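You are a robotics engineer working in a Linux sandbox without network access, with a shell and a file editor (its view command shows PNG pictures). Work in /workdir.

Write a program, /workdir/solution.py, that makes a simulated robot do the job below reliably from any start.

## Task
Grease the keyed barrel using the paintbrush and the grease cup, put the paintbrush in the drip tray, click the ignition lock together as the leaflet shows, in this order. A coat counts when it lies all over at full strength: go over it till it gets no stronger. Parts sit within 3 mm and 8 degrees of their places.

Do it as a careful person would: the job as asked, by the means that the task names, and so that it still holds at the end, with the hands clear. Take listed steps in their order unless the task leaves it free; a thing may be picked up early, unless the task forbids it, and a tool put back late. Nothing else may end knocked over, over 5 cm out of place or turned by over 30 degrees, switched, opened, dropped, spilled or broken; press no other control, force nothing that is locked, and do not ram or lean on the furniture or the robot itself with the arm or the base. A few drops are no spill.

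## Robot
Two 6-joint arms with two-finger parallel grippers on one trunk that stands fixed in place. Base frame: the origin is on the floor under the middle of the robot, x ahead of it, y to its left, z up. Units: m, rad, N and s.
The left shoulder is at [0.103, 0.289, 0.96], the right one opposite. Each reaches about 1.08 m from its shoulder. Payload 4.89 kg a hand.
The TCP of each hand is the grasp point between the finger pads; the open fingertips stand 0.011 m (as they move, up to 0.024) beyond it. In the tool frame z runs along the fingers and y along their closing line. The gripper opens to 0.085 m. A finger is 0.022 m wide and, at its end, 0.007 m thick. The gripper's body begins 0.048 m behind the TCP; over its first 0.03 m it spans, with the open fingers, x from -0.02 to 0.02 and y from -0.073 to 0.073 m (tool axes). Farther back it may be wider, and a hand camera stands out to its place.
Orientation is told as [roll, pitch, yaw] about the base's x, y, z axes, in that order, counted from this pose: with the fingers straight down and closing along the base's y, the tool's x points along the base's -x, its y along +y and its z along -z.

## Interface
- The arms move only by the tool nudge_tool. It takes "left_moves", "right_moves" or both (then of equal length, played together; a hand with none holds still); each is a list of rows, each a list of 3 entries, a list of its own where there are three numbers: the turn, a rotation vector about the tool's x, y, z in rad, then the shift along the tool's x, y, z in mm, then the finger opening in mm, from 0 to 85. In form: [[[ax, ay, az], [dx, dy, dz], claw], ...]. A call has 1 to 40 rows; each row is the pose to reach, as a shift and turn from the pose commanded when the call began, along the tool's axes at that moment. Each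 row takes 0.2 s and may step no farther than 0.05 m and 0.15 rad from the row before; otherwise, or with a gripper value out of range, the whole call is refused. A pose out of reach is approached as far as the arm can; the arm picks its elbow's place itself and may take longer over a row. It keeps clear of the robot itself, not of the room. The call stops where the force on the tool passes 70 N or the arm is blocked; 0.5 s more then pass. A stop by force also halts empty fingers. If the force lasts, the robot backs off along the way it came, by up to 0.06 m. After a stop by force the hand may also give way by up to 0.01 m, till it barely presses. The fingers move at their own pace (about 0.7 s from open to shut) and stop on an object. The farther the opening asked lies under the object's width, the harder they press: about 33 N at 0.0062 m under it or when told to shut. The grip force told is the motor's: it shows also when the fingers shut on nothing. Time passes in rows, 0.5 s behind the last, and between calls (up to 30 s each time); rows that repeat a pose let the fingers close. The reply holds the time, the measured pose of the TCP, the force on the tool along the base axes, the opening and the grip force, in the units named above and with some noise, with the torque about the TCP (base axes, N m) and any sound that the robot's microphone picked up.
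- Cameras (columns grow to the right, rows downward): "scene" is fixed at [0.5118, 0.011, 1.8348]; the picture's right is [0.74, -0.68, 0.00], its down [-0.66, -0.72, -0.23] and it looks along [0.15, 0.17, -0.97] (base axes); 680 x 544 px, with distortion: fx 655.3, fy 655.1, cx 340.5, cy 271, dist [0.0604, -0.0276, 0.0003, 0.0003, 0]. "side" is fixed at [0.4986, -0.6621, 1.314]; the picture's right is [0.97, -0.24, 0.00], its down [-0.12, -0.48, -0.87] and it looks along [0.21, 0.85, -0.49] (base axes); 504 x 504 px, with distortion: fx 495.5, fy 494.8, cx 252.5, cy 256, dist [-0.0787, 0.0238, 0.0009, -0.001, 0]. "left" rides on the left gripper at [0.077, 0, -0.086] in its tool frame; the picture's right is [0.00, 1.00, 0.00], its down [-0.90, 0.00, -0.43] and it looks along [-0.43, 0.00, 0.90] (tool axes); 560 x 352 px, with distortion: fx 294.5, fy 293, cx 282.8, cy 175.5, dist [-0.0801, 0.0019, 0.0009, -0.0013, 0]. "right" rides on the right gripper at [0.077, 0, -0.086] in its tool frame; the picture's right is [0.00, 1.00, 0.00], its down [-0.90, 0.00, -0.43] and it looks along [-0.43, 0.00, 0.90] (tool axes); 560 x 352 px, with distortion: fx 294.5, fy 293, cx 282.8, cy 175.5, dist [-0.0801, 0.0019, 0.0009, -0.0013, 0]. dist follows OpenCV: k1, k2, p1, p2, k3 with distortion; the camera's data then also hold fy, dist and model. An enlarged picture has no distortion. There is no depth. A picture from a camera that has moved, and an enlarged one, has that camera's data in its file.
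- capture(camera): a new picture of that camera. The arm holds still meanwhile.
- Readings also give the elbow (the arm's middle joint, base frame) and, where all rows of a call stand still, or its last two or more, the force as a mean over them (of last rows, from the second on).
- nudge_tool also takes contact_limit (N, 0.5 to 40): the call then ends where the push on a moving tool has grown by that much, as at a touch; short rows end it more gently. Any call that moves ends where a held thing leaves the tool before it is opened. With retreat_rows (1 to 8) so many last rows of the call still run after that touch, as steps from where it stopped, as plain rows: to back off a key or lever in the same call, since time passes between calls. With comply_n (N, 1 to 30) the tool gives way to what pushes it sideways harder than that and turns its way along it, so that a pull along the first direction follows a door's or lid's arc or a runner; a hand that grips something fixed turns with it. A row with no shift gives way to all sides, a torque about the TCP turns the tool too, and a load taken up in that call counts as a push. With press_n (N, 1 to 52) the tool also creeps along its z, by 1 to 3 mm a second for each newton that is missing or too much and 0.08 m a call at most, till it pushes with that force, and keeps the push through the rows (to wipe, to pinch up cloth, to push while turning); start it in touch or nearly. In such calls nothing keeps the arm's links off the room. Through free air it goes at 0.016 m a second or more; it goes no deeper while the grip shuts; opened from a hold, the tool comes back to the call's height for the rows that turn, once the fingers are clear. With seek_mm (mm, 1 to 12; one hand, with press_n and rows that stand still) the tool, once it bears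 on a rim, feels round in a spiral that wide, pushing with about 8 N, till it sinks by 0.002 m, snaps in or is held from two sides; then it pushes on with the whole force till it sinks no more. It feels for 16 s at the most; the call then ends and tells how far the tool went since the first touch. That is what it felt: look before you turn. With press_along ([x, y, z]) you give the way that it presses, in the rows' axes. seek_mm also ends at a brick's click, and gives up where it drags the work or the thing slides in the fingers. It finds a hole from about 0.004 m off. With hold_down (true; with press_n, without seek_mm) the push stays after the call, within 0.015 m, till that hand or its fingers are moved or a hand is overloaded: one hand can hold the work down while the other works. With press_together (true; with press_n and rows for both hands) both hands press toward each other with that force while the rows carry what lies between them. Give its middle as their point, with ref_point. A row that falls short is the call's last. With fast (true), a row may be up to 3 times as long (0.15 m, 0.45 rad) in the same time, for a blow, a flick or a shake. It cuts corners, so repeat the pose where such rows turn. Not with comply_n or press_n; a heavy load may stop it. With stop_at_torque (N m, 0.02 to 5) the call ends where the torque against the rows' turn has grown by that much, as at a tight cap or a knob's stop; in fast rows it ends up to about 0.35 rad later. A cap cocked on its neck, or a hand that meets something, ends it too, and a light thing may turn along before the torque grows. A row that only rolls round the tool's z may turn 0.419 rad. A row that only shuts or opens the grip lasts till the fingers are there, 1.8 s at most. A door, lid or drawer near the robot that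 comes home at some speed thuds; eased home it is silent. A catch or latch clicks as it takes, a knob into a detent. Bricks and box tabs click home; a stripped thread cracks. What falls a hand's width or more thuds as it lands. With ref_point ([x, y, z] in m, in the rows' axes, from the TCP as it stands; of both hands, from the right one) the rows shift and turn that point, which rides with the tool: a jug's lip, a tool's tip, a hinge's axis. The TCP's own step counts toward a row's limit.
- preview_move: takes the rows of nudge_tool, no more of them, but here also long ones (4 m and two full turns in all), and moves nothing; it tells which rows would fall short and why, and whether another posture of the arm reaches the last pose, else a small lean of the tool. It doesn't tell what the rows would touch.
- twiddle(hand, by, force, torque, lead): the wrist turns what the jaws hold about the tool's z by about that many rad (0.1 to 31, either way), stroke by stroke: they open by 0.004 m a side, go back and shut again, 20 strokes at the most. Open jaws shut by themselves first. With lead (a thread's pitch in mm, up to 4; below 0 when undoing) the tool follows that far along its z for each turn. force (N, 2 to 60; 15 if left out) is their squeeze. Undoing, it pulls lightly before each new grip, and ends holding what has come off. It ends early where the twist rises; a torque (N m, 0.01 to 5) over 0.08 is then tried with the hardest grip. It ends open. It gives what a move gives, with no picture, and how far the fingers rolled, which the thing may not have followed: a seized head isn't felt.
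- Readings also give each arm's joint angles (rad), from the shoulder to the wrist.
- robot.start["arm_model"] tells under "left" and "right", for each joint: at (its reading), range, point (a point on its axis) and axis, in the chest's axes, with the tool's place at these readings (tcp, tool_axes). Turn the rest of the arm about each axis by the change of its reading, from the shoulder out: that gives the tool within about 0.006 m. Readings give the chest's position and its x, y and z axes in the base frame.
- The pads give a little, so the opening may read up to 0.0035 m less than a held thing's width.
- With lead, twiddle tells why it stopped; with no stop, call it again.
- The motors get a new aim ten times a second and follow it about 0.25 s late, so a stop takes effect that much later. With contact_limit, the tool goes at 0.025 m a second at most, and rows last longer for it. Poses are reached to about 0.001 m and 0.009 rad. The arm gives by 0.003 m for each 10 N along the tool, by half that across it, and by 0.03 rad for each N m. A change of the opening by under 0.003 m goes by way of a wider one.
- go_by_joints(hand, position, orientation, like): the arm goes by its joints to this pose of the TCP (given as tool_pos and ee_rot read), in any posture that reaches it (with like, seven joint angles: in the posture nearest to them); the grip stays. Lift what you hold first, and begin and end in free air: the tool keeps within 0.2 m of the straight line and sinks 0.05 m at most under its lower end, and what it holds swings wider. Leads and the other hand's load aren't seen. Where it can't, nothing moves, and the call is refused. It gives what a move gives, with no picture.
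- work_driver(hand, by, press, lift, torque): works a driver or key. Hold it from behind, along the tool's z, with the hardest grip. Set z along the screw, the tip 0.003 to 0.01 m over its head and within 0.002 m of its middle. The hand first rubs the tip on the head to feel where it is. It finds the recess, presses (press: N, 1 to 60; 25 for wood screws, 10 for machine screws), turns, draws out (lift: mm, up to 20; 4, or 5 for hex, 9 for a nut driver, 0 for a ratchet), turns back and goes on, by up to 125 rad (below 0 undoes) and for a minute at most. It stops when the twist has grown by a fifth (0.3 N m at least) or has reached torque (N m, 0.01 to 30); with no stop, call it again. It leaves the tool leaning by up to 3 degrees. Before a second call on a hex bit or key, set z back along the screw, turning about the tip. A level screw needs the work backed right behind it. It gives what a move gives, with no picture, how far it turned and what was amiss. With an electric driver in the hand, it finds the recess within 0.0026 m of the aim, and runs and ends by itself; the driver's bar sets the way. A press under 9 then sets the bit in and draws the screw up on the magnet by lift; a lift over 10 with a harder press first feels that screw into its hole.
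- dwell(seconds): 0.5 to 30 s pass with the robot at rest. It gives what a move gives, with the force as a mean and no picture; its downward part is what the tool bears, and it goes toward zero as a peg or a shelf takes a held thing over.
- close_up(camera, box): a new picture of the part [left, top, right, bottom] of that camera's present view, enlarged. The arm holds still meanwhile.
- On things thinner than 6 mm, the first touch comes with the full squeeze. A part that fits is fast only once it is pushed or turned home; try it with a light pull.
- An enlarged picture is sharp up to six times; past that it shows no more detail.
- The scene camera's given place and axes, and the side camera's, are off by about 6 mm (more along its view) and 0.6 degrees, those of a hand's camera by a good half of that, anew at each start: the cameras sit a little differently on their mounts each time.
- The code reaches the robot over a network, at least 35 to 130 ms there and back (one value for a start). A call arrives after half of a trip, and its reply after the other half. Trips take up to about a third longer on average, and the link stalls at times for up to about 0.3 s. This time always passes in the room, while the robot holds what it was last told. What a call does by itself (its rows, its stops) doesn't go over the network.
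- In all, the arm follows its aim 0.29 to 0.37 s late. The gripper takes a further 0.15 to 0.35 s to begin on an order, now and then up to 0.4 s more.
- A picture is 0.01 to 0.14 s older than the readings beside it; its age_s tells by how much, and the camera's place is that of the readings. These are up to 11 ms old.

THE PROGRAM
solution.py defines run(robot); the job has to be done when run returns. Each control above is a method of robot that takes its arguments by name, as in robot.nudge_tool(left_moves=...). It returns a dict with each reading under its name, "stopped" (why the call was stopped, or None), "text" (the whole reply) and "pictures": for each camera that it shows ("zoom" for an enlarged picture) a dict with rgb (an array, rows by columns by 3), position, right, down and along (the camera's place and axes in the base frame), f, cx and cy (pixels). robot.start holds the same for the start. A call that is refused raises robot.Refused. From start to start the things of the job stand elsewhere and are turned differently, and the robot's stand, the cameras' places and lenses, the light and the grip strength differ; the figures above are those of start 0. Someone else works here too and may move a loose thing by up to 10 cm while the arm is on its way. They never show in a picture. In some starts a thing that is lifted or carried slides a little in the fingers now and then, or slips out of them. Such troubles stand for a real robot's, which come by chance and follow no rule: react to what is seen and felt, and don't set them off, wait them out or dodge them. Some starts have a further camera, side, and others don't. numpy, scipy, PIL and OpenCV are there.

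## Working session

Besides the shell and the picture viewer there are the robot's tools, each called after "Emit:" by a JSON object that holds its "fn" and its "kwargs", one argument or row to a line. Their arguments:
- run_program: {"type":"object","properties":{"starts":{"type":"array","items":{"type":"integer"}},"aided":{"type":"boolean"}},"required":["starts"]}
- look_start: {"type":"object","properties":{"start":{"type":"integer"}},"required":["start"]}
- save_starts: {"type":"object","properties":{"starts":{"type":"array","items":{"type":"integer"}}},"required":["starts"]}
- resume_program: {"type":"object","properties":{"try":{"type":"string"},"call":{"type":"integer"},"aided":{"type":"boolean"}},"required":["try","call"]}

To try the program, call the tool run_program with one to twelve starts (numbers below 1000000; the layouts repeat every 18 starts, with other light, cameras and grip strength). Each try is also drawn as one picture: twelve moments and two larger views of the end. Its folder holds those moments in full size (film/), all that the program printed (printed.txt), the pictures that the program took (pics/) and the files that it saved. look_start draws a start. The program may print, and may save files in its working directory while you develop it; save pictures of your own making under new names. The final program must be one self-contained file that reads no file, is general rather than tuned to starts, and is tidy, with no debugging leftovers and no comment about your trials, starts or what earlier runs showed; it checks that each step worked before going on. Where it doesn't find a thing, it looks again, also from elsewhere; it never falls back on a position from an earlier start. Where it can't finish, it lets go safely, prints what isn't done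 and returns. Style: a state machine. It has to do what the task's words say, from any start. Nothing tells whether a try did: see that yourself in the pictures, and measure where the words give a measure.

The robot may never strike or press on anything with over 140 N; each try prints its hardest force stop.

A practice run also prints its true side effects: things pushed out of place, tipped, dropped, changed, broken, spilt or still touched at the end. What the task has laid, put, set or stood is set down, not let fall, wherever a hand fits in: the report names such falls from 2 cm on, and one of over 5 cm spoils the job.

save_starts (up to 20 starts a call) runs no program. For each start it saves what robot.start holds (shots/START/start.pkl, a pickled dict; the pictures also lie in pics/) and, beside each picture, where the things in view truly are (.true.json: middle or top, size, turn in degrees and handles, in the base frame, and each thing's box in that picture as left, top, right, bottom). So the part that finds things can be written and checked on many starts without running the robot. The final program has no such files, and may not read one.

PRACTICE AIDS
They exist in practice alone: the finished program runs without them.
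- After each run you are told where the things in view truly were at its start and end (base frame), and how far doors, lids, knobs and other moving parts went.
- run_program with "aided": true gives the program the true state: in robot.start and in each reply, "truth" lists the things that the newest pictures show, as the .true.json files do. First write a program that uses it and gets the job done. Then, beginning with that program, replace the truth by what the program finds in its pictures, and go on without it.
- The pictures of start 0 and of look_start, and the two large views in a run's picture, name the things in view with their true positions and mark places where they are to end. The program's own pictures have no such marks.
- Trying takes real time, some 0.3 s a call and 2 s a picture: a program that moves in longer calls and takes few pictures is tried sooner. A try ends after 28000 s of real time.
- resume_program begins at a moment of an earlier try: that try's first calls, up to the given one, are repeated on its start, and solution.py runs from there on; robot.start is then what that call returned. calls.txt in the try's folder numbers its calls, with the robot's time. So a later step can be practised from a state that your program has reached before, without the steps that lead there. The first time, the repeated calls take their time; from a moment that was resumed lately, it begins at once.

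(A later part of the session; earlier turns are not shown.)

View /workdir/tmp/s148b.png

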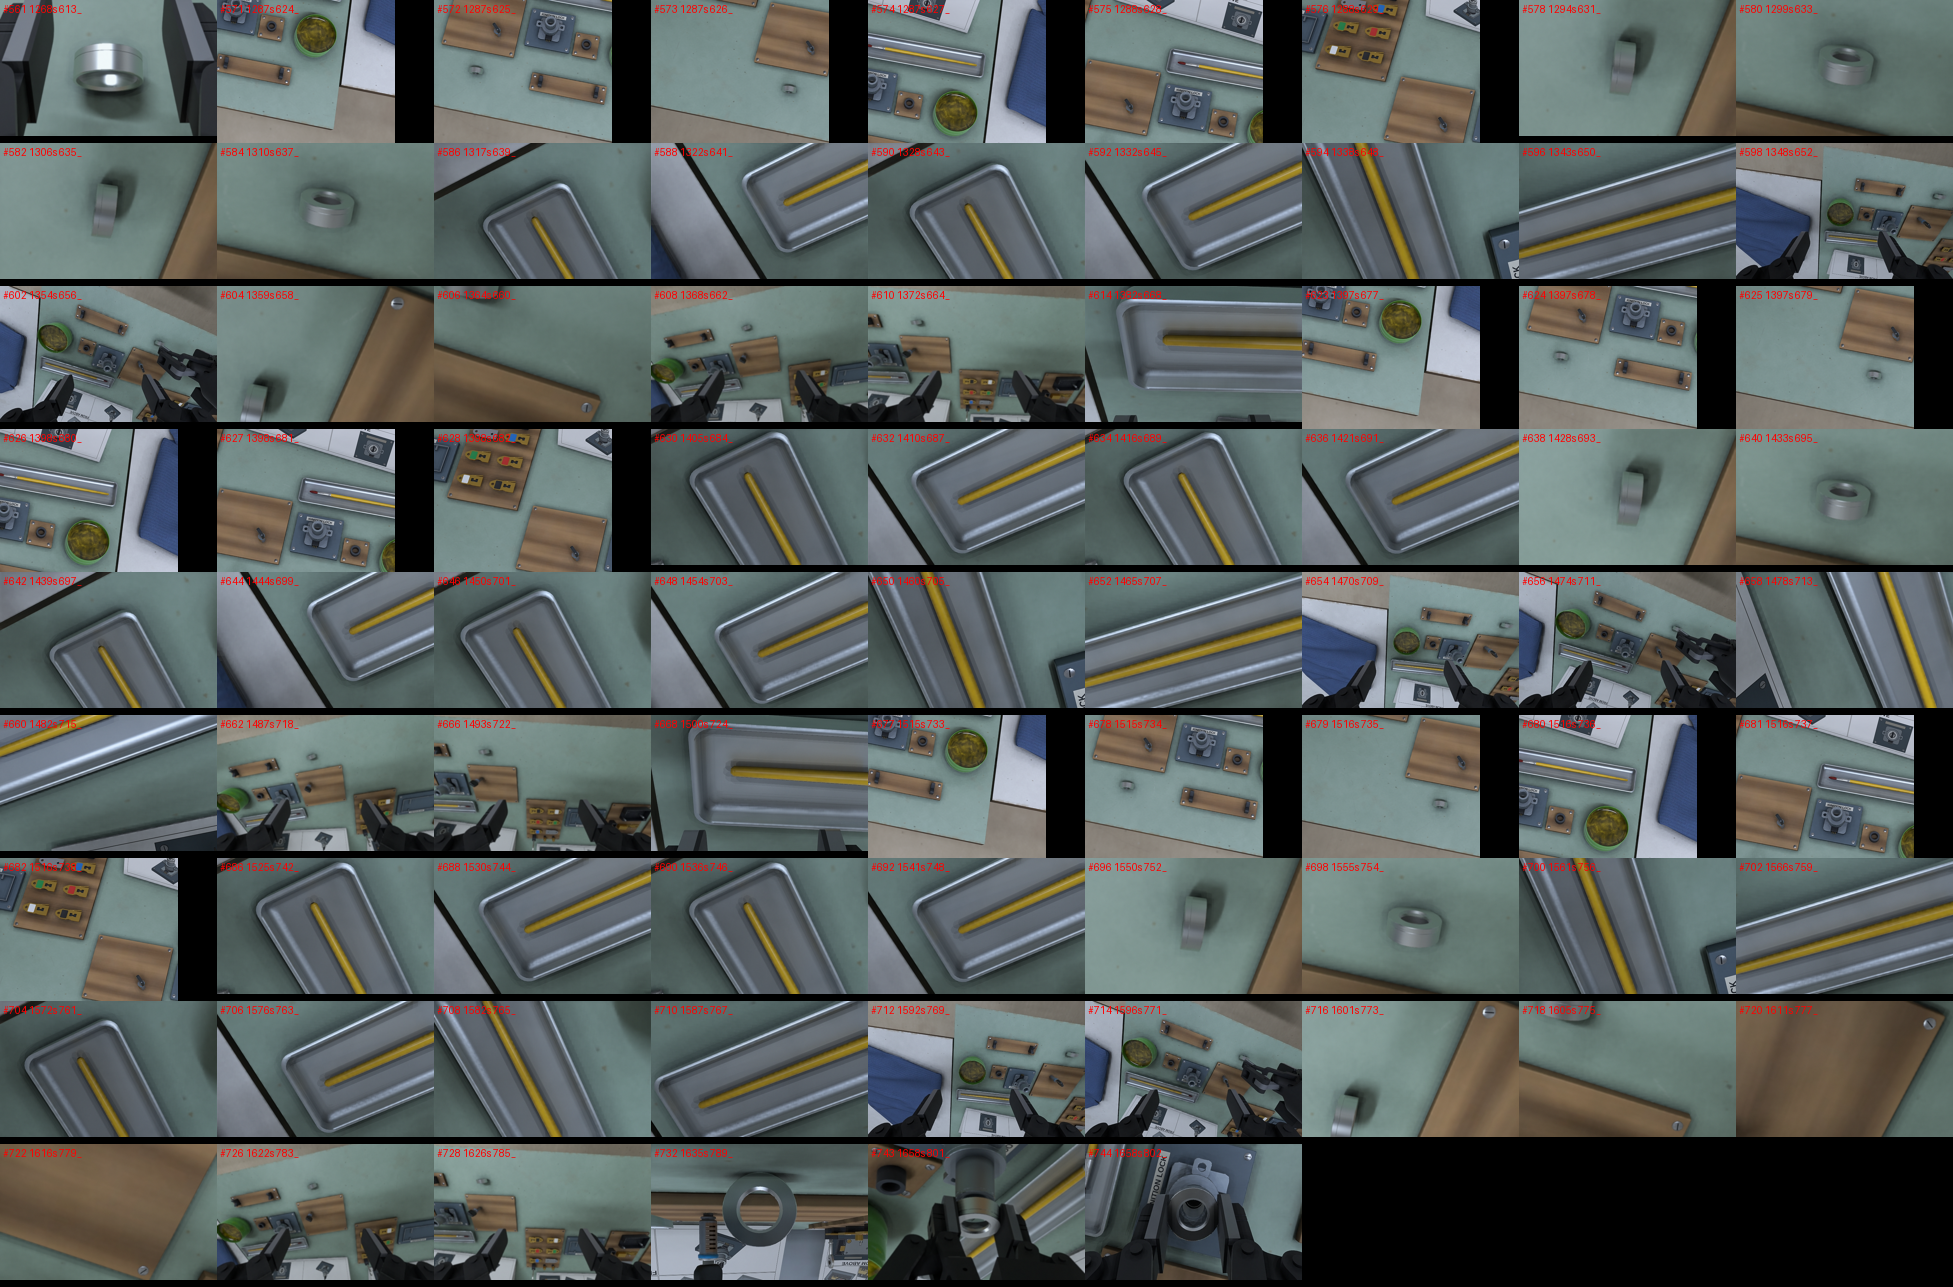

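```bash
cd /workdir; ls tools; ls -t tmp/*.py | head -30; cat src/40_vision.py
```

```text
base.py
build.sh
cases.py
chaos.py
coat.py
coats.py
collect.py
dev.py
dev_old.py
ds.py
e1.py
e2.py
e3.py
e4.py
e5.py
e6.py
e7.py
e8.py
ed.py
keep.sh
lg.sh
lib.py
m1.py
mont.py
recs.py
rect.py
span.py
strip.py
tmp/t300.py
tmp/t204.py
tmp/t203.py
tmp/t202.py
tmp/e202.py
tmp/t201.py
tmp/t200.py
tmp/lim.py
tmp/probe.py
tmp/e201.py
tmp/e200.py
tmp/t99.py
tmp/e45.py
tmp/t98.py
tmp/e44.py
tmp/t97.py
tmp/e43.py
tmp/t81.py
tmp/t96.py
tmp/e42.py
tmp/t95.py
tmp/t94.py
tmp/t93.py
tmp/t92.py
tmp/t91.py
tmp/e41.py
tmp/e40.py
tmp/t90.py
tmp/mkhard.py
tmp/t82.py
# ---------------------------------------------------------------- pictures

FINE = (2, 1.3, 0.8, 0.6, 0.6)      # how far a fit that starts close looks for edges, round by round
VIEW_ERROR = 0.6                    # by about this much a view is out of place against the others
LONGEST_EDGE = 33.0
DEEPEST = 20.0                      # views that meet farther under a guess do not show the same thing


def camera_pose(picture):
    return frame(1000 * np.array(picture["position"]),
                 np.transpose([picture["right"], picture["down"], picture["along"]]))


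def sample(image, pixels):
    flat = np.asarray(pixels, np.float32).reshape(len(pixels), -1, 2)
    values = cv2.remap(image, flat, None, cv2.INTER_LINEAR, borderMode=cv2.BORDER_REPLICATE)
    return values.reshape(*pixels.shape[:-1], -1)


def tint(rgb):
    """Brightness, redness and blueness on a log scale."""
    tone = np.log(rgb + 8)
    return np.stack([tone.mean(axis=-1), tone[..., 0] - tone[..., 1], tone[..., 2] - tone[..., 1]], axis=-1)


def in_sight(points, eye, screens):
    """Which points none of the screens, pairs of shape and pose, hides from the eye."""
    seen = np.ones(len(points), bool)
    for screen, place in screens:
        seen &= ~screen.hides(carry(inverse(place), points), carry(inverse(place), eye), 0.04)
    return seen


class View:
    """An undistorted picture and the pose of its camera."""

    def __init__(self, picture, pose, distance):
        self.pose, self.f, self.distance = pose, picture["f"], distance
        self.centre = np.array([picture["cx"], picture["cy"]])
        self.rgb = np.asarray(picture["rgb"], np.float32)
        self.size = np.array(self.rgb.shape[1::-1])
        self.tone = cv2.GaussianBlur(np.log(self.rgb + 25), (0, 0), 0.9)
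        self.counted, self.grains = np.ones_like(self.tone[..., 0]), {}

    @property
    def eye(self):
        return self.pose[:3, 3]

    def grain(self, shrink):
        """The direction of the edges, as a vector at twice its angle that saturates with contrast.

        A change of hue counts for more than one of brightness, and smooth shading for nothing.
        """
        if shrink not in self.grains:
            tone, counted = (cv2.resize(image, None, fx=shrink, fy=shrink, interpolation=cv2.INTER_AREA)
                             for image in (self.tone, self.counted))
            tone = 3 * tone - 2 * tone.mean(axis=2, keepdims=True)
            tone -= cv2.GaussianBlur(tone, (0, 0), 4)
            gx, gy = (cv2.Sobel(tone, -1, dx, 1 - dx, scale=1 / 8) for dx in (1, 0))
            xx, yy, xy = (np.sum(a * b, axis=2) for a, b in ((gx, gx), (gy, gy), (gx, gy)))
            grain = np.dstack([xx - yy, 2 * xy]) * (counted / (xx + yy + 0.03 ** 2))[..., None]
            self.grains[shrink] = cv2.GaussianBlur(grain, (0, 0), 0.8)
        return self.grains[shrink]

    @cached_property
    def lines(self):
        """The ends of the straight edges that are longer than any on a part."""
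        channels = np.uint8(np.clip(100 * (self.tone - 3.2), 0, 255))
        found = (cv2.createLineSegmentDetector().detect(channel)[0] for channel in cv2.split(channels))
        ends = [pair for segments in found if segments is not None for pair in segments.reshape(-1, 2, 2)]
        return [pair for pair in ends if norm(pair[0] - pair[1]) > LONGEST_EDGE * self.f / self.distance]

    def without(self, known):
        """A copy in which long lines do not count, nor the edges that it shows of known shapes at their poses."""
        view, width = copy(self), max(5, round(2.2 * self.f / self.distance))
        view.counted, view.grains, ends = self.counted.copy(), {}, list(self.lines)
        for shape, pose in known:
            pixels, expected = self.strokes(shape, pose)
            if len(pixels) >= 10:
                angles = np.arctan2(expected[:, 1], expected[:, 0]) / 2
                half = np.c_[-np.sin(angles), np.cos(angles)] * 0.4 * shape.pitch * self.f / self.distance
                ends += list(np.stack([pixels - half, pixels + half], axis=1)[self.support(shape, pose) > 0.3])
        cv2.polylines(view.counted, np.int32(np.round(ends)), False, 0, width)
        return view

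    def on_level(self, pixels, height):
        """Where the rays through these pixels meet a level plane."""
        flat = (np.asarray(pixels, float) - self.centre) / self.f
        rays = np.concatenate([flat, np.ones_like(flat[..., :1])], axis=-1) @ self.pose[:3, :3].T
        return self.eye + rays * (height - self.eye[2]) / rays[..., 2:]

    def project(self, points):
        local = carry(inverse(self.pose), points)
        return self.centre + self.f * local[..., :2] / np.maximum(local[..., 2:], 1.0)

    def shows(self, points, margin=3):
        pixels = self.project(points)
        return np.all((pixels > margin) & (pixels < self.size - margin), axis=-1)

    def sees(self, points, screens):
        return self.shows(points) & in_sight(points, self.eye, screens)

    def colours(self, points):
        return sample(self.rgb, self.project(points))

    def blue_spot(self, height, mask=1.0):
        """The middle of the bluest patch, taken to lie at this height; or None if nothing is blue."""
        blueness = tint(cv2.GaussianBlur(self.rgb, (0, 0), 1)) @ (0, -1, 1) * mask
        pixels = np.argwhere(blueness > max(0.55, 0.65 * blueness.max()))[:, ::-1]
        return self.on_level(np.median(pixels, axis=0), height) if len(pixels) > 5 else None

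    def edges(self, shape, pose, screens=()):
        """The shape's edge points in this picture, and the ways across the edges."""
        points, tangents = shape.outline(carry(inverse(pose), self.eye))
        points, tangents = carry(pose, points), tangents @ pose[:3, :3].T
        seen = self.sees(points, screens)
        return points[seen], unit(np.cross(tangents, points - self.eye))[seen]

    def strokes(self, shape, pose, screens=()):
        """The pixels of the shape's edges and the grain that is expected at them."""
        points, across = self.edges(shape, pose, screens)
        pixels = self.project(points)
        normal = unit(self.project(points + 0.1 * across) - pixels)
        return pixels, np.c_[2 * normal[:, 0] ** 2 - 1, 2 * normal.prod(axis=1)]

    def shrink_for(self, shape, coarse=1.0):
        return min(1.0, 2 * self.distance / self.f / shape.pitch / coarse)

    def support(self, shape, pose, screens=()):
        """For each edge point, from -1 to 1, how well the picture bears it out."""
        pixels, expected = self.strokes(shape, pose, screens)
        if len(pixels) < 10:
            return np.zeros(10)
        shrink = self.shrink_for(shape)
        return np.sum(sample(self.grain(shrink), (pixels + 0.5) * shrink - 0.5) * expected, axis=1)

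    def search(self, shape, pose, radius, coarse=1.0, likeness=None, screens=()):
        """The pose slid level, by up to the radius, to where it suits the picture best; and its score.

        The score tells how well the edges agree and, given a map of that, how like the colour is.
        """
        pixels, expected = self.strokes(shape, pose, screens)
        if len(pixels) < 10:
            return pose, 0.0
        shrink, middle = self.shrink_for(shape, coarse), carry(pose, shape.middle)
        room = int(radius * shrink * self.f / ((middle - self.eye) @ self.pose[:3, 2]))

        def overlap(image, scale, places, values):
            cells = np.round((places + 0.5) * shrink - 0.5).astype(int)
            low, size = cells.min(axis=0), np.ptp(cells, axis=0) + 1
            template = np.zeros((size[1], size[0], *image.shape[2:]), np.float32)
            np.add.at(template, tuple((cells - low).T[::-1]), values)
            window = cv2.warpAffine(image, np.c_[scale * np.eye(2), room - low], tuple(map(int, size + 2 * room)))
            return cv2.matchTemplate(window, template, cv2.TM_CCORR) / len(places)

        scores = overlap(self.grain(shrink), 1.0, pixels, expected)
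        if likeness is not None:
            scores *= overlap(likeness, shrink, self.project(carry(pose, shape.body)), 1.0)
        _, best, _, cell = cv2.minMaxLoc(scores)
        moved = self.on_level(self.project(middle) + (np.array(cell) - room) / shrink, middle[2])
        return shifted(pose, moved - middle), best

    def match(self, shape, pose, reach, screens=()):
        """For each edge point: the way across, how far off a picture edge lies, and its weight."""
        points, across = self.edges(shape, pose, screens)
        if len(points) == 0:
            return points, across, np.zeros(0), np.zeros(0)
        pixel = norm(points[0] - self.eye) / self.f
        step = max(0.5 * pixel, reach / 24)
        offsets = step * np.arange(-int(reach / step) - 2, int(reach / step) + 3)
        lines = points[:, None] + offsets[:, None] * across[:, None]
        along = unit(np.cross(across, points - self.eye))[:, None] * max(pixel, 0.3)
        tone = sum(sample(self.tone, self.project(lines + k * along)) for k in (-1, 0, 1)) / 3
        slope = np.linalg.norm(tone[:, 2:] - tone[:, :-2], axis=2) * max(pixel, step) / (2 * step)
        left, middle, right = slope[:, :-2], slope[:, 1:-1], slope[:, 2:]
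        strength = np.where((middle >= left) & (middle > right), middle / (middle + 0.06), 0)
        best = np.argmax(strength * np.exp(-1.5 * (offsets[2:-2] / reach) ** 2), axis=1)
        a, b, c, weight = (v[np.arange(len(best)), best] for v in (left, middle, right, strength))
        found = offsets[2:-2][best] + 0.5 * step * (c - a) / np.maximum(2 * b - a - c, 1e-6)
        return points, across, np.where(weight > 0, found, 0), weight ** 2


def overhead(views, low, high, height, scale):
    """One view straight down, between two corners of a level, from views that share their eye."""
    eye = views[0].eye
    xs, ys = np.arange(low[0], high[0], 1 / scale), np.arange(high[1], low[1], -1 / scale)
    ground = np.dstack([*np.meshgrid(xs, ys), np.full((len(ys), len(xs)), height)])
    total, weight = 0.0, 1e-6
    for view in views:
        pixels = view.project(ground)
        inside = np.minimum(pixels, view.size - 1 - pixels).min(axis=2, keepdims=True)
        share = np.clip(inside, 1e-2, 40) ** 2 * view.f ** 4
        total, weight = total + share * sample(view.rgb, pixels), weight + share
    picture = dict(rgb=total / weight, f=scale * (eye[2] - height),
                   cx=scale * (eye[0] - xs[0]), cy=scale * (ys[0] - eye[1]))
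    return View(picture, frame(eye, np.diag([1.0, -1.0, -1.0])), eye[2] - height)


def solve(jacobian, offsets, weights, scale, prior, pull):
    """A robust least-squares step that is drawn towards pull with the prior's stiffness."""
    errors = np.zeros(len(offsets))
    for _ in range(5):
        w = weights / (1 + (errors / scale) ** 2) / max(scale, 0.3) ** 2 / 8
        step = np.linalg.solve(jacobian.T @ (w[:, None] * jacobian) + prior,
                               jacobian.T @ (w * offsets) + prior @ pull)
        errors = offsets - jacobian @ step
    return step


def agreement(offsets, weights, reach):
    return float(np.mean(np.sqrt(weights) * np.exp(-(offsets / (0.6 * reach)) ** 2)))


def grip_stiffness(hand, pose, grip):
    """The prior of a held thing, which slides and pivots on the pads but stays between them."""
    lever = carry(hand, (0, 0, 18)) - pose[:3, 3]
    at_pads = np.block([[np.eye(3), np.cross(np.eye(3), lever).T], [np.zeros((3, 3)), np.eye(3)]])
    spreads = np.array([2.0, 0.7, 2.0, 0.02, 0.08, grip.roll])
    scaled = np.kron(np.eye(2), hand[:3, :3].T) @ at_pads / spreads[:, None]
    return scaled.T @ scaled


def fit(shape, guess, views, prior, reaches=(4, 3, 2, 1.3, 0.8, 0.6), screens=()):
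    """The pose at which the shape lies on the edges in the pictures."""
    pose, errors = guess, np.zeros(3 * len(views))
    shares = np.kron(np.eye(len(views)) - 1 / len(views), np.eye(3)).reshape(len(views), 3, -1)
    prior = block_diag(prior, np.eye(len(errors)) / VIEW_ERROR ** 2)
    for reach in reaches:
        found = []
        for view, share in zip(views, shares):
            points, across, offsets, weights = view.match(shape, shifted(pose, share @ errors), reach, screens)
            slopes = np.hstack([across, np.cross(points - pose[:3, 3], across), across @ share])
            found.append((slopes, offsets, weights))
        jacobian, offsets, weights = (np.concatenate(column) for column in zip(*found))
        if len(offsets) < 10:
            return guess
        step = solve(jacobian, offsets, weights, 0.35 * reach, prior, np.r_[difference(guess, pose), -errors])
        pose, errors = nudged(pose, step[:6]), errors + step[6:]
    return pose


class Sighting:
    """A pose with the mean and the net sum of the support that some views give it, less any doubt."""

    def __init__(self, shape, pose, views, screens, doubt=0.0):
        support = np.concatenate([view.support(shape, pose, screens) for view in views]) - doubt
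        self.pose, self.score, self.evidence = pose, support.mean(), np.sum(support - 0.25)


def best_of(shape, poses, views, screens):
    return max((Sighting(shape, pose, views, screens) for pose in poses), key=lambda seen: seen.evidence)


def meeting(views, points, near):
    """Where the lines of sight through the points, one for each view, meet; as near to a place as they leave free."""
    normal, pull = 0.003 * np.eye(3), np.zeros(3)
    for view, point in zip(views, points):
        ray = unit(point - view.eye)
        across = np.eye(3) - np.outer(ray, ray)
        normal, pull = normal + across, pull + across @ (point - near)
    return near + np.linalg.solve(normal, pull)


def candidates(shape, guesses, views, radius, prior, screens):
    """The likeliest few poses of a shape that lies within the radius of one of the guessed poses."""
    def slid(guess, reach):
        middle = carry(guess, shape.middle)
        poses, scores = zip(*(view.search(shape, guess, reach, 1.5, screens=screens) for view in views))
        shift = meeting(views, [carry(pose, shape.middle) for pose in poses], middle) - middle
        return sum(scores), poses if shift[2] < -DEEPEST else [shifted(guess, shift)]

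    for reach, keep in ((radius, 24), (2.5, 4)):
        tried = sorted((slid(guess, reach) for guess in guesses), key=lambda entry: -entry[0])
        guesses = [pose for _, poses in tried[:keep] for pose in poses]
    return [fit(shape, pose, views, prior, screens=screens) for pose in guesses]


def polish(thing, poses, views, prior, screens):
    """The best close fit from these poses; what is not round is also tried turned a little, if the prior lets it."""
    shape = thing.shape
    seen = best_of(shape, [fit(shape, pose, views, prior, FINE, screens) for pose in poses], views, screens)
    axis = seen.pose[:3, 2]
    if thing.period and axis @ prior[3:, 3:] @ axis < 0.025 ** -2:
        yaws = np.arange(-6, 7) * 2.5 * DEG
        turned = best_of(shape, [seen.pose @ frame(R=spin(yaw)) for yaw in yaws], views, screens)
        turned = Sighting(shape, fit(shape, turned.pose, views, prior, FINE, screens), views, screens, 0.005)
        seen = max(seen, turned, key=lambda sighting: sighting.evidence)
    return seen


def calibrate(views, told, guess):
    """A hand camera's true mount and the nest's pose, from views of it at several hand poses."""
    hands = [view.pose @ inverse(told) for view in views]
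    seen = [fit(NEST, view.search(NEST, guess, 20)[0], [view], stiffness(5, 0.005, 0.03)) for view in views]
    prior = np.diag(np.r_[np.diag(stiffness(3.5, 0.006, 0.006)), np.diag(stiffness(20, 0.0003, 0.1))])
    mount, nest = told, guess
    for reach in (2.0, 2.0, 1.3, 1.0, 0.8, 0.6, 0.6):
        found = []
        for view, hand, pose in zip(views, hands, seen):
            points, across, offsets, weights = view.match(NEST, pose, reach)
            expected = carry(view.pose @ inverse(hand @ mount) @ nest @ inverse(pose), points)
            of_mount = np.hstack([across @ hand[:3, :3], np.cross(points - view.eye, across) @ hand[:3, :3]])
            of_nest = np.hstack([across, np.cross(points - pose[:3, 3], across)])
            offsets = offsets + np.sum((points - expected) * across, axis=1)
            found.append((np.hstack([-of_mount, of_nest]), offsets, weights))
        jacobian, offsets, weights = (np.concatenate(column) for column in zip(*found))
        step = solve(jacobian, offsets, weights, 0.35 * reach, prior,
                     np.r_[difference(told, mount), difference(guess, nest)])
        mount, nest = nudged(mount, step[:6]), nudged(nest, step[6:])
        if reach < 2:
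            seen = [view.pose @ inverse(hand @ mount) @ nest for view, hand in zip(views, hands)]
    return mount, nest, agreement(offsets - jacobian @ step, weights, reach)
```

```bash
cd /workdir; cat src/30_models.py; sed -n 1,75p src/45_rig.py
```

```text
# ---------------------------------------------------------------- the things of the job

def screws(x, y, z, middle=(0, 0)):
    return [Round(3.6, z, z, at=(middle[0] + a * x, middle[1] + b * y)) for a in (1, -1) for b in (1, -1)]


BENCH_HEIGHT = 740.0

# The fixtures, in the frame of the nest: its origin lies on the bench under the pocket.
SOCKET_AT = (-20.0, -88.7)
NEST = Shape([Block((-46.4, 46.5), (-52.5, 52.5), (0.6, 9.7), 2), Block((-27.2, 25.5), (-25.4, 25.4), (9.7, 18), 5)],
             [Round(16.9, 9.7, 18), Block((-27.2, 0), (-8, 8), (9.7, 18))],
             [Block((31, 40.3), (-31.5, 31.5), (10.3, 10.3))] + screws(39.5, 46, 10.4), pitch=2.0)
SOCKET = Shape([Block((-48, 8), (-116.2, -61.0), (0, 8), 2), Round(10.6, 8, 21, at=SOCKET_AT)],
               [Round(6.9, 8, 21, at=SOCKET_AT)], screws(21.5, 21.5, 8.3, SOCKET_AT))
BOARDS = Shape([Block((-80, 68), (70, 237), (0, 8), 2), Block((50, 300), (268, 430), (0, 8), 2),
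                Block((-144.5, -105), (-150, 18), (0, 8), 2),
                Block((-137, -113), (-8.5, 0.5), (8, 28), 2), Block((-137, -113), (-134, -125), (8, 28), 2)],
               [Block((-132.5, -117.5), (-150, 15), (20.7, 50))],
               screws(67.5, 77, 8.3, (-6, 154)) + screws(13.5, 77.5, 8.3, (-125, -66)), pitch=2.5)
FIXTURES = (NEST, SOCKET, BOARDS)
STATION = Shape(*([piece for shape in FIXTURES for piece in getattr(shape, kind)]
                  for kind in ("solids", "hollows", "marks")), pitch=3.0)

BRUSH_ON_REST = frame((-125, 42, 25), turn([90 * DEG, 0, 0]))

# What the hands keep clear of besides: the bench, the leaflet behind the work and the next station's kit.
TABLE = Shape([Block((-215, 400), (-900, 900), (-30, 0))], pitch=100)
LEAFLET = Shape([Block((0, 600), (-260, 250), (-100, 0))], pitch=100)
LEAFLET_SLOPE = frame((-4, 0, 0), turn([0, -58 * DEG, 0]))
NEXT_STATION = Shape([Block((75, 300), (295, 600), (0, 24)), Block((225, 400), (270, 600), (0, 85))], pitch=100)

# The loose things, each standing on the origin, turned as it is to end.
BASE = Shape([Round(16.2, 0.5, 24), Block((-27.3, -14), (-6.8, 6.8), (1.5, 11.6)),
              Block((-31, -27), (-4, 4), (4.5, 8.5))],
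             [Round(11.5, 14, 23), Round(11.5, 23, 24, top=12.5)])
ROTOR = Shape([Round(9.8, 0, 1.9, top=11), Round(11, 1.9, 18)], [Round(6.5, 14, 17), Round(6.5, 17, 18, top=7.5)],
              [Round(11, 5, 5)])
RING = Shape([Round(14, 0, 8)], [Round(11.5, 0, 7.2), Round(11.5, 7.2, 8, top=12.3)])
HOUSING = Shape([Round(19.6, 0, 16.8), Round(12.2, 16.8, 41.6), Block((-7, 7), (-32.4, 32.4), (7.8, 12.8), 3.8)],
                [Round(16.8, 0, 13), Round(7.1, 13, 40), Round(7.1, 40, 41.6, top=8.2),
                 Round(3.2, 7.8, 12.8, at=(0, 26)), Round(3.2, 7.8, 12.8, at=(0, -26))])
CAP = Shape([Round(15.1, 0, 11)], [Round(12.6, 0, 8), Round(8.1, 8, 9.8), Round(8.1, 9.8, 11, top=9.3)])
BARREL = Shape([Block((-1.6, 1.6), (-3.5, 3.5), (0, 2.5)), Round(5.6, 2.5, 3.8), Round(4.7, 3.8, 5),
                Round(6.5, 5, 29.6), Round(7.4, 29.6, 32.3), Round(7.1, 32.3, 33.7),
                Block((-4.5, 4.5), (-1, 1), (33.7, 37)), Block((-11.1, 11.1), (-2.9, 2.9), (37, 58.8), 5.5, axis=1)])
CUP = Shape([Round(42, 0, 52, top=44.3)], [Round(42, 38, 80, top=45.9)], [Round(43.3, 52, 52)], pitch=2.5)
TRAY = Shape([Block((-29, 29), (-149, 149), (2, 14), 10)], [Block((-26, 26), (-146, 146), (4, 40), 8)],
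             [Block((-26, 26), (-146, 146), (14, 14), 8)], pitch=3.0)
BRUSH = Shape([Round(2.6, 0, 18, top=4.6), Round(3.9, 18, 48), Round(4.4, 48, 261, top=2.4)], pitch=2.0)


@lru_cache(maxsize=None)
def hand_shape(opening):
    """The gripper with its camera, in the tool's frame."""
    tip, solids = tip_length(opening), []
    for side, (width, inner, outer, back, front) in itertools.product((1, -1), (
            (11, 0, 7, 37, 0), (7.5, 7, 14, 40, 6.5), (14, 1, 32, 56, 39), (14, 1, 42, 72, 56))):
        across = sorted(side * (opening / 2 + np.array([inner, outer])))
        solids.append(Block((-width, width), across, (tip - back, tip - front), 2, axis=1))
    solids += [Block((-20, 20), (-70, 70), (-95, -52), 12, axis=0), Round(38, -200, -100),
               Block((-55, -31), (-18, 18), (-122, -82)), Block((62, 98), (-16, 16), (-126, -82), 12, axis=1)]
    return Shape(solids, pitch=3.5)


UPRIGHT, LYING, INVERTED = 0.0, 90 * DEG, 180 * DEG
ASLANT = DEG * np.array([55, 120, 152])


@dataclass(eq=False)
class Grip:
    """A way to hold a thing: across a width, between two heights, at one of some yaws unless it is round there."""
    width: float
    low: float
    high: float
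    yaws: np.ndarray = None
    cost: float = 0.0
    roll: float = 0.08          # how far the thing may be turned about the line of the fingers
    play: float = 8.0           # how much wider than the width the fingers come and go

    @property
    def span(self):
        return self.width + self.play

    def yaws_on(self, pose):
        """The yaws to try on a thing at this pose; if any will do, among them those that have the fingers level."""
        return ANY_YAW + bearing(pose[2, :3]) if self.yaws is None else self.yaws


@dataclass(eq=False)
class Thing:
    """A loose thing: how it looks and is held, and where it is believed to be."""
    name: str
    shape: Shape
    colour: tuple               # its tint against that of the bench
    spread: tuple
    period: float = 0.0         # the yaw after which it looks the same; 0 if it is round
    step: float = 20 * DEG      # how far apart the yaws are that a search tries
    usual: tuple = (UPRIGHT,)   # the tilts at which it mostly rests
    rare: tuple = ()
    sure: float = 0.55          # a close look that scores more than this leaves no doubt
    faintest: float = 0.1       # the least score that it has in the overview where it is
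    warm_at: float = None       # a height at which it is redder than as far from its other end
    grips: tuple = ()
    seat: float = None          # the height of its foot in the finished lock
    mate: int = None            # which of the parts guides it there, if not the nest
    thumbs: float = None        # if it clicks home: the opening at which the fingertips can press on its top
    wobble: float = 0.25        # how far it may be tilted against a guess
    clicked: bool = False
    pose: np.ndarray = None
    score: float = 0.0          # that of the sighting which gave the pose
    presumed: bool = False      # its pose is to be checked by a close look at the next survey
    last_seen: np.ndarray = None    # its pose before it was lost
    letdowns: tuple = ()        # the places at which a hand has gone for it and not got it

    @property
    def middle(self):
        return carry(self.pose, self.shape.middle)

    @property
    def points(self):
        return self.shape.skin

    @property
    def snaps(self):
        return self.thumbs is not None

    def lose(self):
        self.last_seen, self.pose = self.pose, None

    def is_about(self, pose):
        """Whether it rests about at the place of this pose, and points about the same way."""
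        return (self.pose is not None and norm(self.middle - carry(pose, self.shape.middle)) < 20
                and angle_between(self.pose[:3, 2], pose[:3, 2]) < 28 * DEG)

    def trust(self, seen):
        """A sighting's score, less something for each letdown at that place."""
        return seen.score - 0.1 * sum(norm(carry(seen.pose, self.shape.middle) - place) < 12 for place in self.letdowns)

    def attitudes(self, tilts, roll, slack):
        """The turns that it may have at these tilts: a roll apart about its axis, and with its ends a slack apart."""
        for tilt in tilts:
            count = max(1, round(2 * np.pi * self.shape.radius * math.sin(tilt) / slack))
            yaws = np.arange(0, max(self.period - DEG, DEG), self.step if count == 1 else roll)
            for heading, yaw in itertools.product(np.arange(count) * 2 * np.pi / count, yaws):
                yield turn(level(heading) * tilt) @ spin(heading + yaw)

    def variants(self, pose):
        """The turns that are near that of a pose, with either end first."""
        step, across = 6 / self.shape.radius, unit(cross(pose[:3, 2], UP))
        pitches = step * np.arange(-int(0.45 / step), int(0.45 / step) + 1)
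        yaws = np.arange(0, max(self.period - DEG, DEG), 30 * DEG)
        for pitch, slew, end, yaw in itertools.product(pitches, (-step, 0, step), (0, np.pi), yaws):
            yield turn(pitch * across + slew * UP) @ pose[:3, :3] @ turn([end, 0, 0]) @ spin(yaw)

    def placed(self, middle, attitude):
        return frame(middle - attitude @ self.shape.middle, attitude)

    def right_way_round(self, pose, views):
        """The pose, turned end for end if the thing's colours say so."""
        def warmth(height):
            found = []
            for view in views:
                facing = bearing(carry(inverse(pose), view.eye)) + np.linspace(-1, 1, 9)
                points = [self.shape.high[0] * level(angle) + (height + rise) * UP
                          for angle in facing for rise in (-1, 0, 1)]
                found.append(tint(view.colours(carry(pose, points))) @ (0, 1, -1))
            return np.mean(found)

        length = self.shape.high[2]
        if self.warm_at is not None and warmth(length - self.warm_at) > warmth(self.warm_at) + 0.03:
            return pose @ frame(length * UP, turn([np.pi, 0, 0]))
        return pose


ANY_YAW = np.arange(0, 360, 15) * DEG
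FACETS = np.arange(11.25, 360, 22.5) * DEG
KEY_FLATS = Grip(6.4, 38, 58, np.array([0, 180]) * DEG, roll=0.008)
KEY_EDGES = Grip(22.6, 42, 53, np.array([90, 270]) * DEG, cost=1.0)
BARREL_SIDES = Grip(13.6, 10, 28, cost=1.0, play=17.0)
HANDLE = Grip(8.0, 83, 110, roll=0.008)
HANDLE_MIDDLE = Grip(7.6, 110, 160, roll=0.008)


def lock_parts():
    """The parts in the order of the leaflet."""
    return [
        Thing("switch base", BASE, (-1.15, 0.1, 0.13), (0.5, 0.09, 0.12), 360 * DEG,
              rare=(LYING, INVERTED), grips=(Grip(32.4, 1, 24, FACETS),), seat=10),
        Thing("contact rotor", ROTOR, (0.2, 0.13, 0.06), (0.4, 0.06, 0.06), usual=(UPRIGHT, LYING),
              rare=(INVERTED,), sure=0.6, warm_at=3.5, grips=(Grip(22, 2, 18),), seat=24, mate=0),
        Thing("detent ring", RING, (-0.3, 0.3, -0.65), (0.5, 0.17, 0.45),
              rare=(LYING, INVERTED), sure=0.66, grips=(Grip(28, 0, 8),), seat=34, mate=1),
        Thing("ignition housing", HOUSING, (-0.3, 0.06, 0.12), (0.9, 0.05, 0.06), 180 * DEG, sure=0.48,
              rare=(LYING, INVERTED), grips=(Grip(24.4, 17, 41.5, FACETS), Grip(39.2, 0, 16.5, FACETS, cost=1.5)),
              seat=29, mate=0, thumbs=14),
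        Thing("face cap", CAP, (-0.1, 0.12, 0.06), (0.8, 0.06, 0.06),
              rare=(LYING, INVERTED), sure=0.62, grips=(Grip(30.2, 0, 11),), seat=63, mate=3, thumbs=18),
        Thing("keyed barrel", BARREL, (-0.85, 0.07, 0.1), (0.5, 0.08, 0.1), 180 * DEG,
              usual=(UPRIGHT, LYING), sure=0.45, grips=(KEY_FLATS, KEY_EDGES, BARREL_SIDES), seat=39, mate=3, thumbs=0)]


def grease_kit():
    """The cup, the tray and the brush."""
    return [
        Thing("grease cup", CUP, (-0.75, 0.22, -0.65), (0.6, 0.25, 0.5), faintest=0.4, wobble=0.002),
        Thing("drip tray", TRAY, (-0.05, 0.09, 0.1), (0.6, 0.06, 0.07), 180 * DEG, 3 * DEG, faintest=0.4, wobble=0.002),
        Thing("paintbrush", BRUSH, (-0.1, 0.33, -1.1), (0.5, 0.2, 0.7), usual=(LYING,), sure=0.6,
              faintest=0.25, warm_at=226, grips=(HANDLE,), wobble=0.015)]

class Camera:
    """A fixed camera or a hand's camera, used through enlarged pictures."""

    def __init__(self, rig, name, arm=None):
        self.rig, self.name, self.arm = rig, name, arm
        self.lens = rig.robot.start["pictures"][name]
        self.mount = inverse(self.carrier) @ camera_pose(self.lens)
        self.bench_tint = None

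    @property
    def carrier(self):
        return self.arm.pose if self.arm else np.eye(4)

    def hand_pose(self, point, distance, axes):
        """The hand pose with these axes that has the point straight ahead of the camera."""
        return frame(point - axes @ carry(self.mount, [0, 0, distance]), axes)

    def faces(self, point):
        """Whether the point is close in front of the camera."""
        local = carry(inverse(self.carrier @ self.mount), point)
        return norm(local) < 450 and angle_between(local, UP) < 36 * DEG

    def look(self, point, half):
        """A view of what lies within half of the point."""
        local = carry(inverse(self.carrier @ self.mount), point)
        flat = local[:2] / max(local[2], 1.0)
        k1, k2 = self.lens.get("dist", (0, 0))[:2]
        r2 = min(flat @ flat, 1.2)
        middle = [self.lens["cx"], self.lens["cy"]] + self.lens["f"] * flat * (1 + k1 * r2 + k2 * r2 ** 2)
        size = np.array(self.lens["rgb"].shape[1::-1])
        extent = np.clip(half * self.lens["f"] / max(local[2], 1.0) / size[1], 1 / 12, 1 / 2) * size
        middle = np.clip(middle, extent, size - extent)
        box = [int(round(v)) for v in np.r_[middle - extent, middle + extent]]
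        picture = self.rig.call("close_up", camera=self.name, box=box)["pictures"]["zoom"]
        return View(picture, self.carrier @ self.mount, norm(local))


class Rig:
    """The robot with its newest readings, its arms and its cameras."""

    def __init__(self, robot):
        self.robot, self.readings = robot, dict(robot.start)
        self.left, self.right = Arm(self, "left"), Arm(self, "right")
        self.arms = (self.left, self.right)
        for arm in self.arms:
            arm.camera = Camera(self, arm.side, arm)
        self.scene = Camera(self, "scene")

    def other(self, arm):
        return self.left if arm is self.right else self.right

    def holder_of(self, thing):
        return next((arm for arm in self.arms if arm.load and arm.load.thing is thing), None)

    def call(self, name, **arguments):
        try:
            reply = getattr(self.robot, name)(**arguments)
        except self.robot.Refused as refusal:
            raise Trouble(f"{name} was refused: {refusal}") from refusal
        self.readings.update(reply)
        return reply

    def check_loads(self):
        for arm in self.arms:
            if arm.load and arm.opening < 0.5 * arm.load.grip.width:
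                thing = arm.load.thing
                fall = carry(arm.carried, thing.shape.middle)[2] - BENCH_HEIGHT - 20
                thing.last_seen, arm.load = shifted(arm.carried, -fall * UP), None
                raise Trouble(f"the {thing.name} slipped out of the {arm.side} hand")
```

```bash
cd /workdir; cat tools/lib.py tools/recs.py tools/ds.py tools/cases.py | head -150; cat tmp/mkhard.py | head -40; cat tmp/t90.py | head -60; ls data; grep -n "identify" -l tmp/*.py | xargs ls -t | head
```

```text
import glob,sys,time
for _f in sorted(glob.glob('/workdir/src/*.py')): exec(compile(open(_f).read(),_f,'exec'))
from ds import *
np.set_printoptions(precision=2,suppress=True,linewidth=170)
def overlay(view,shape,pose,im=None,col=(255,0,0),scale=2,screens=()):
    if im is None: im=cv2.resize(view.rgb.astype(np.uint8),None,fx=scale,fy=scale,interpolation=cv2.INTER_CUBIC)
    p,a=view.edges(shape,pose,screens)
    for u in (view.project(p)+.5)*scale-.5: cv2.circle(im,(int(u[0]*8),int(u[1]*8)),8,col,-1,cv2.LINE_AA,3)
    return im
def told_mount(d,s):
    st=d['start']; R=Rotation.from_euler('xyz',st[s+'_ee_rot']).as_matrix()@FINGERS_DOWN
    return inverse(frame(1000*np.array(st[s+'_tool_pos']),R))@camera_pose(st['pictures'][s])
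def truth0(d): return {t['name']:t for t in d['start']['truth']}
def calib(d,s):
    vs=[v for v in d['views'] if v['cam']==s and v['tag']=='nest']; m0=told_mount(d,s)
    views=[View(v['pic'],v['tool']@m0,215) for v in vs]
    b=1000*np.array(vs[0]['truth']['paintbrush']['centre'])
    g=frame(b+[124,78,-25])
    m,n,q=calibrate(views,m0,g)
    for v in views: v.pose=v.pose@inverse(m0)@m
    return m,n,q,views,m0,b
def groups(shape):
    out=[]
    for kind,ps in (('S',shape.solids),('H',shape.hollows),('M',shape.marks)):
        for k,p in enumerate(ps):
            if isinstance(p,Round):
                for z in sorted({p.low,p.high}): out.append(('c',f'{kind}{k} r{p.radius_at(z):.1f} z{z} at{p.at}',p,z))
                if kind=='S': out.append(('f',f'{kind}{k} flank r{p.radius}',p,None))
            else:
                cs=np.unique(np.array(list(itertools.product(*p.limits.T)),float),axis=0)
                for a,b in itertools.combinations(cs,2):
                    if np.count_nonzero(a-b)==1:
                        ax=int(np.nonzero(a-b)[0][0]); out.append(('l',f'{kind}{k} '+' '.join(f"{'xyz'[j]}={a[j]}" for j in range(3) if j!=ax),a,ax))
    return out
def dims(shape,items,reach=1.0):
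    """items: (view,pose). regress the displacement of every edge"""
    P,A,O,W=[],[],[],[]
    for v,pose in items:
        p,a,o,w=v.match(shape,pose,reach); P.append(carry(inverse(pose),p)); A.append(a@pose[:3,:3]); O.append(o); W.append(w)
    P,A,O,W=map(np.concatenate,(P,A,O,W))
    for kind,name,p,e in groups(shape):
        if kind in 'cf':
            rad=P[:,:2]-p.at; r=np.linalg.norm(rad,axis=1); ar=np.sum(A[:,:2]*rad,1)/np.maximum(r,1e-6)
            if kind=='c': m=(abs(r-p.radius_at(e))<.01)&(abs(P[:,2]-e)<.01); J=np.c_[ar,A[:,2]]; lab='dr dz'
            else: m=(abs(r-p.radius_at(P[:,2]))<.01)&(P[:,2]>p.low+.05)&(P[:,2]<p.high-.05); J=ar[:,None]; lab='dr'
        else:
            o=[j for j in range(3) if j!=e]; m=np.all(abs(P[:,o]-p[o])<.01,axis=1); J=A[:,o]; lab=' '.join('d'+'xyz'[j] for j in o)
        if m.sum()<30: continue
        x=solve(J[m],O[m],W[m],.3,np.eye(J.shape[1])*.5,np.zeros(J.shape[1])); res=O[m]-J[m]@x
        print(f'{name:36s} n={m.sum():6d} w={W[m].mean():.2f} {lab}={x} inl={np.sum(W[m]*(abs(res)<.25))/W[m].sum():.2f}')
import os
SH={'switch base':'BASE','contact rotor':'ROTOR','detent ring':'RING','ignition housing':'HOUSING','face cap':'CAP','keyed barrel':'BARREL'}
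def mounts(i,d):
    f=f'/workdir/data/cal{i}.pkl'
    if not os.path.exists(f):
        out={}
        for s in('left','right'):
            m,n,q,views,m0,b=calib(d,s); out[s]=(m,n,m0)
        pickle.dump(out,open(f,'wb'))
    return pickle.load(open(f,'rb'))
def hand_views(i,d,tag,dist=210):
    c=mounts(i,d)
    return [View(v['pic'],v['tool']@c[v['cam']][0],dist) for v in d['views'] if v['tag']==tag and v['cam']!='scene']
def final_truth(d): return d['views'][-1]['truth']
def true_pose(t):
    n=t['name']; c=1000*np.array(t['centre']); y=t['yaw']*DEG; h=1000*t['size'][2]
    y+={'switch base':np.pi/2,'ignition housing':np.pi/2,'keyed barrel':np.pi/2}.get(n,0)
    if n=='switch base': c=c+level(y)*7.4
    return frame(c-UP*h/2,spin(y))
def crop(im,view,pt,half,scale=2):
    u=(view.project(pt)*scale).astype(int); h=int(half*scale*view.f/norm(pt-view.eye))
    return cv2.resize(cv2.getRectSubPix(im,(2*h,2*h),(float(u[0]),float(u[1]))),(440,440),interpolation=cv2.INTER_AREA)
def true_nest(d): return 1000*np.array(final_truth(d)['paintbrush']['centre'])+[124.95,76.9,-25]
def tiles(d): return [View(v['pic'],camera_pose(v['pic']),1100) for v in d['views'] if v['tag']=='tile']
import sys,pickle,glob,time,types
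for _f in sorted(glob.glob('/workdir/src/*.py')): exec(compile(open(_f).read(),_f,'exec'))
np.set_printoptions(precision=1,suppress=True,linewidth=200)
def views(r): return [View(dict(rgb=cv2.imdecode(v['jpg'],1),f=v['f'],cx=v['cx'],cy=v['cy']),v['pose'],v['distance']) for v in r['views']]
def recs(tags,runs='r2[6-9]',only=None):
    for f in sorted(glob.glob(f'/workdir/data/{runs}/rec*.pkl')):
        name=f.split('/')[-2]+'/'+f.split('rec')[-1][:-4]
        if only and name not in only: continue
        for r in pickle.load(open(f,'rb')):
            if any(r['tag'].startswith(t) for t in tags): yield name,r
def world(r):
    b=Bench(); b.nest=r['nest']
    for t in b.things: t.pose=r['known'][t.name]
    for p in b.parts:
        if b.seated(p): b.fitted.append(p)
        else: break
    arms=[types.SimpleNamespace(pose=p,opening=o,load=None) for p,o in r.get('arms',[])]
    th=next((t for t in b.things if t.name[-4:].strip()==r['tag'][4:]),None)
    return b,Eyes(types.SimpleNamespace(arms=arms),b,None),th
def terr(r,th,T):
    t=r['truth'].get(th.name)
    return carry(T,th.shape.middle)-1000*np.array(t['centre']) if t and 'centre' in t else np.full(3,np.nan)
def draw(vs,items,path):
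    ims=[]
    for v in vs:
        im=cv2.resize(v.rgb.astype(np.uint8),None,fx=1.25,fy=1.25,interpolation=cv2.INTER_CUBIC)
        for (sh,T,sc),col in zip(items,((255,0,0),(0,255,0),(0,255,255))):
            for u in (v.project(v.edges(sh,T,sc)[0])+.5)*1.25-.5: cv2.circle(im,(int(u[0]*8),int(u[1]*8)),7,col,-1,cv2.LINE_AA,3)
        ims.append(cv2.resize(im,(700,438)))
    im=np.hstack(ims)[...,::-1]
    if path: cv2.imwrite(path,im)
    return im
import pickle,cv2,numpy as np
def load(i):
    d=pickle.load(open(f'/workdir/data/d{i}.pkl','rb'))
    for v in d['views']: v['pic']['rgb']=cv2.imdecode(v['pic']['rgb'],1)
    return d
def sheet(path,ims,cols,w=None):
    w=w or ims[0].shape[1]; h=int(w*ims[0].shape[0]/ims[0].shape[1])
    ims=[cv2.resize(np.ascontiguousarray(i),(w,h),interpolation=cv2.INTER_AREA if i.shape[1]>w else cv2.INTER_CUBIC) for i in ims]
    while len(ims)%cols: ims.append(np.zeros_like(ims[0]))
    cv2.imwrite(path,np.vstack([np.hstack(ims[i:i+cols]) for i in range(0,len(ims),cols)])[...,::-1])
exec(open('/workdir/tools/recs.py').read())
import collections
cv2.setNumThreads(1)
_seen=set(); cases=[]
for c in pickle.load(open('/workdir/data/cases.pkl','rb')):
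    k=(c['name'],c['thing'],tuple((c['true']/10).round()))
    if k in _seen or abs(c['true'][1])>1000: continue
    _seen.add(k); cases.append(c)
def bench(c):
    b=Bench(); b.nest=c['nest']
    for t in b.things: t.pose=c['known'][t.name]
    th=next(t for t in b.things if t.name==c['thing']); th.pose=None
    for p in b.parts:
        if b.seated(p): b.fitted.append(p)
        else: break
    return b,th
exec(open("/workdir/tools/recs.py").read())
G={'r30/12':[((260,266),260,None)],'r30/17':[((207,237,455),207,None)],'r30/4':[((296,330),296,None),((496,),496,None)],
   'r32/82':[((398,406,470,531,535),551,'own'),((601,609,659,671),601,'hand')]}
R={}
for name,r in recs(['ins_sing'],'r3[02]',list(G)): R[name,r['n']]=r
out=[]
for name,gs in G.items():
    for ns,ref,how in gs:
        r=R[name,ref]; b,E,th=world(r); vs=views(r); th.pose=None
        if how=='own': p=r['pose']
        elif how=='hand':
            c=[fit(HOUSING,th.placed(b.at(-149,107,18),turn(level((h+90)*DEG)*106*DEG)@spin((h+roll)*DEG)),vs,stiffness(4,.25,.25,4)) for h in (155,163,171) for roll in (-20,0,20)]
            p=max(c,key=lambda p:Sighting(HOUSING,p,vs,()).score)
        else: p=E.identify(th,r['guess'],vs,b.screens(carry(r['guess'],HOUSING.middle),th),np.array([4.6,-0.16,-0.1])).pose
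        for n in ns:
            q=R[name,n]; v=views(q); pp=fit(HOUSING,p,v,stiffness(3,.1,.1,3))
            if norm(carry(pp,HOUSING.middle)-carry(q['guess'],HOUSING.middle))>45: continue
            out.append(dict(name=name,r=q,true=pp)); print(name,n,f'{tilt_of(pp)/DEG:.0f} lug {pp[2,1]:.2f}',carry(pp,HOUSING.middle)-b.nest[:3,3],carry(pp,HOUSING.middle)-carry(q['guess'],HOUSING.middle),f'{Sighting(HOUSING,pp,v,()).score:.2f}',flush=True)
pickle.dump(out,open('data/hard.pkl','wb'))
ims=[cv2.resize(draw(views(c['r']),[(HOUSING,c['true'],())],None),None,fx=.6,fy=.6,interpolation=cv2.INTER_AREA) for c in out]
ims+= [ims[0]*0]*(len(ims)%2)
cv2.imwrite('tmp/o.jpg',np.vstack([np.hstack(ims[i:i+2]) for i in range(0,len(ims),2)]))
exec(open("/workdir/tools/recs.py").read())
ims=[]
for name,r in recs(['ins_base','ref_base'],'r32',['r32/79']):
    if r['n']<270: 
        print(r['tag'],r['n']); ims.append(draw(views(r),[(BASE,r['pose'],())],None))
        if r['tag']=='ins_base':
            b,E,th=world(r); vs=views(r); sv=[b.sifted(v,th) for v in vs]; sc=b.screens(carry(r['guess'],BASE.middle),th)
            for y in range(0,360,6):
                p=r['pose']@frame(R=spin(y*DEG)); a=Sighting(BASE,p,vs,sc); c=Sighting(BASE,p,sv,sc)
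                print(y,f'{a.score:.2f} {a.evidence:.0f} {c.score:.2f} {c.evidence:.0f}')
ims=[np.hstack([im,np.zeros((438,1400-im.shape[1],3),np.uint8)]) for im in ims]
cv2.imwrite('tmp/o.jpg',np.vstack(ims[-4:]))
cal0.pkl
cal1.pkl
cal10.pkl
cal11.pkl
cal12.pkl
cal13.pkl
cal14.pkl
cal15.pkl
cal16.pkl
cal17.pkl
cal2.pkl
cal3.pkl
cal4.pkl
cal5.pkl
cal6.pkl
cal7.pkl
cal8.pkl
cal9.pkl
cases.pkl
close0.pkl
close1.pkl
close10.pkl
close11.pkl
close12.pkl
close13.pkl
close14.pkl
close15.pkl
close16.pkl
close17.pkl
close2.pkl
close3.pkl
close4.pkl
close5.pkl
close6.pkl
close7.pkl
close8.pkl
close9.pkl
coats040
d0.pkl
d1.pkl
d10.pkl
d11.pkl
d12.pkl
d13.pkl
d14.pkl
d15.pkl
d16.pkl
d17.pkl
d2.pkl
d3.pkl
d4.pkl
d5.pkl
d6.pkl
d7.pkl
d8.pkl
d9.pkl
hand.pkl
hard.pkl
plain_r35.py
plain_r39.py
r24
r25
r26
r27
r28
r29
r30
r31
r32
r33
r34
r38
r40
scan0.pkl
scan1.pkl
scan10.pkl
scan11.pkl
scan12.pkl
scan13.pkl
scan14.pkl
scan15.pkl
scan16.pkl
scan17.pkl
scan2.pkl
scan3.pkl
scan4.pkl
scan5.pkl
scan6.pkl
scan7.pkl
scan8.pkl
scan9.pkl
side16.pkl
src_r25
src_r27
src_r28
src_r29
src_r30
src_r31
src_r32
src_r33
src_r34
src_r35
src_r39
tmp/t98.py
tmp/t94.py
tmp/mkhard.py
tmp/t78.py
tmp/t56.py
tmp/t32.py
tmp/p2.py
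```

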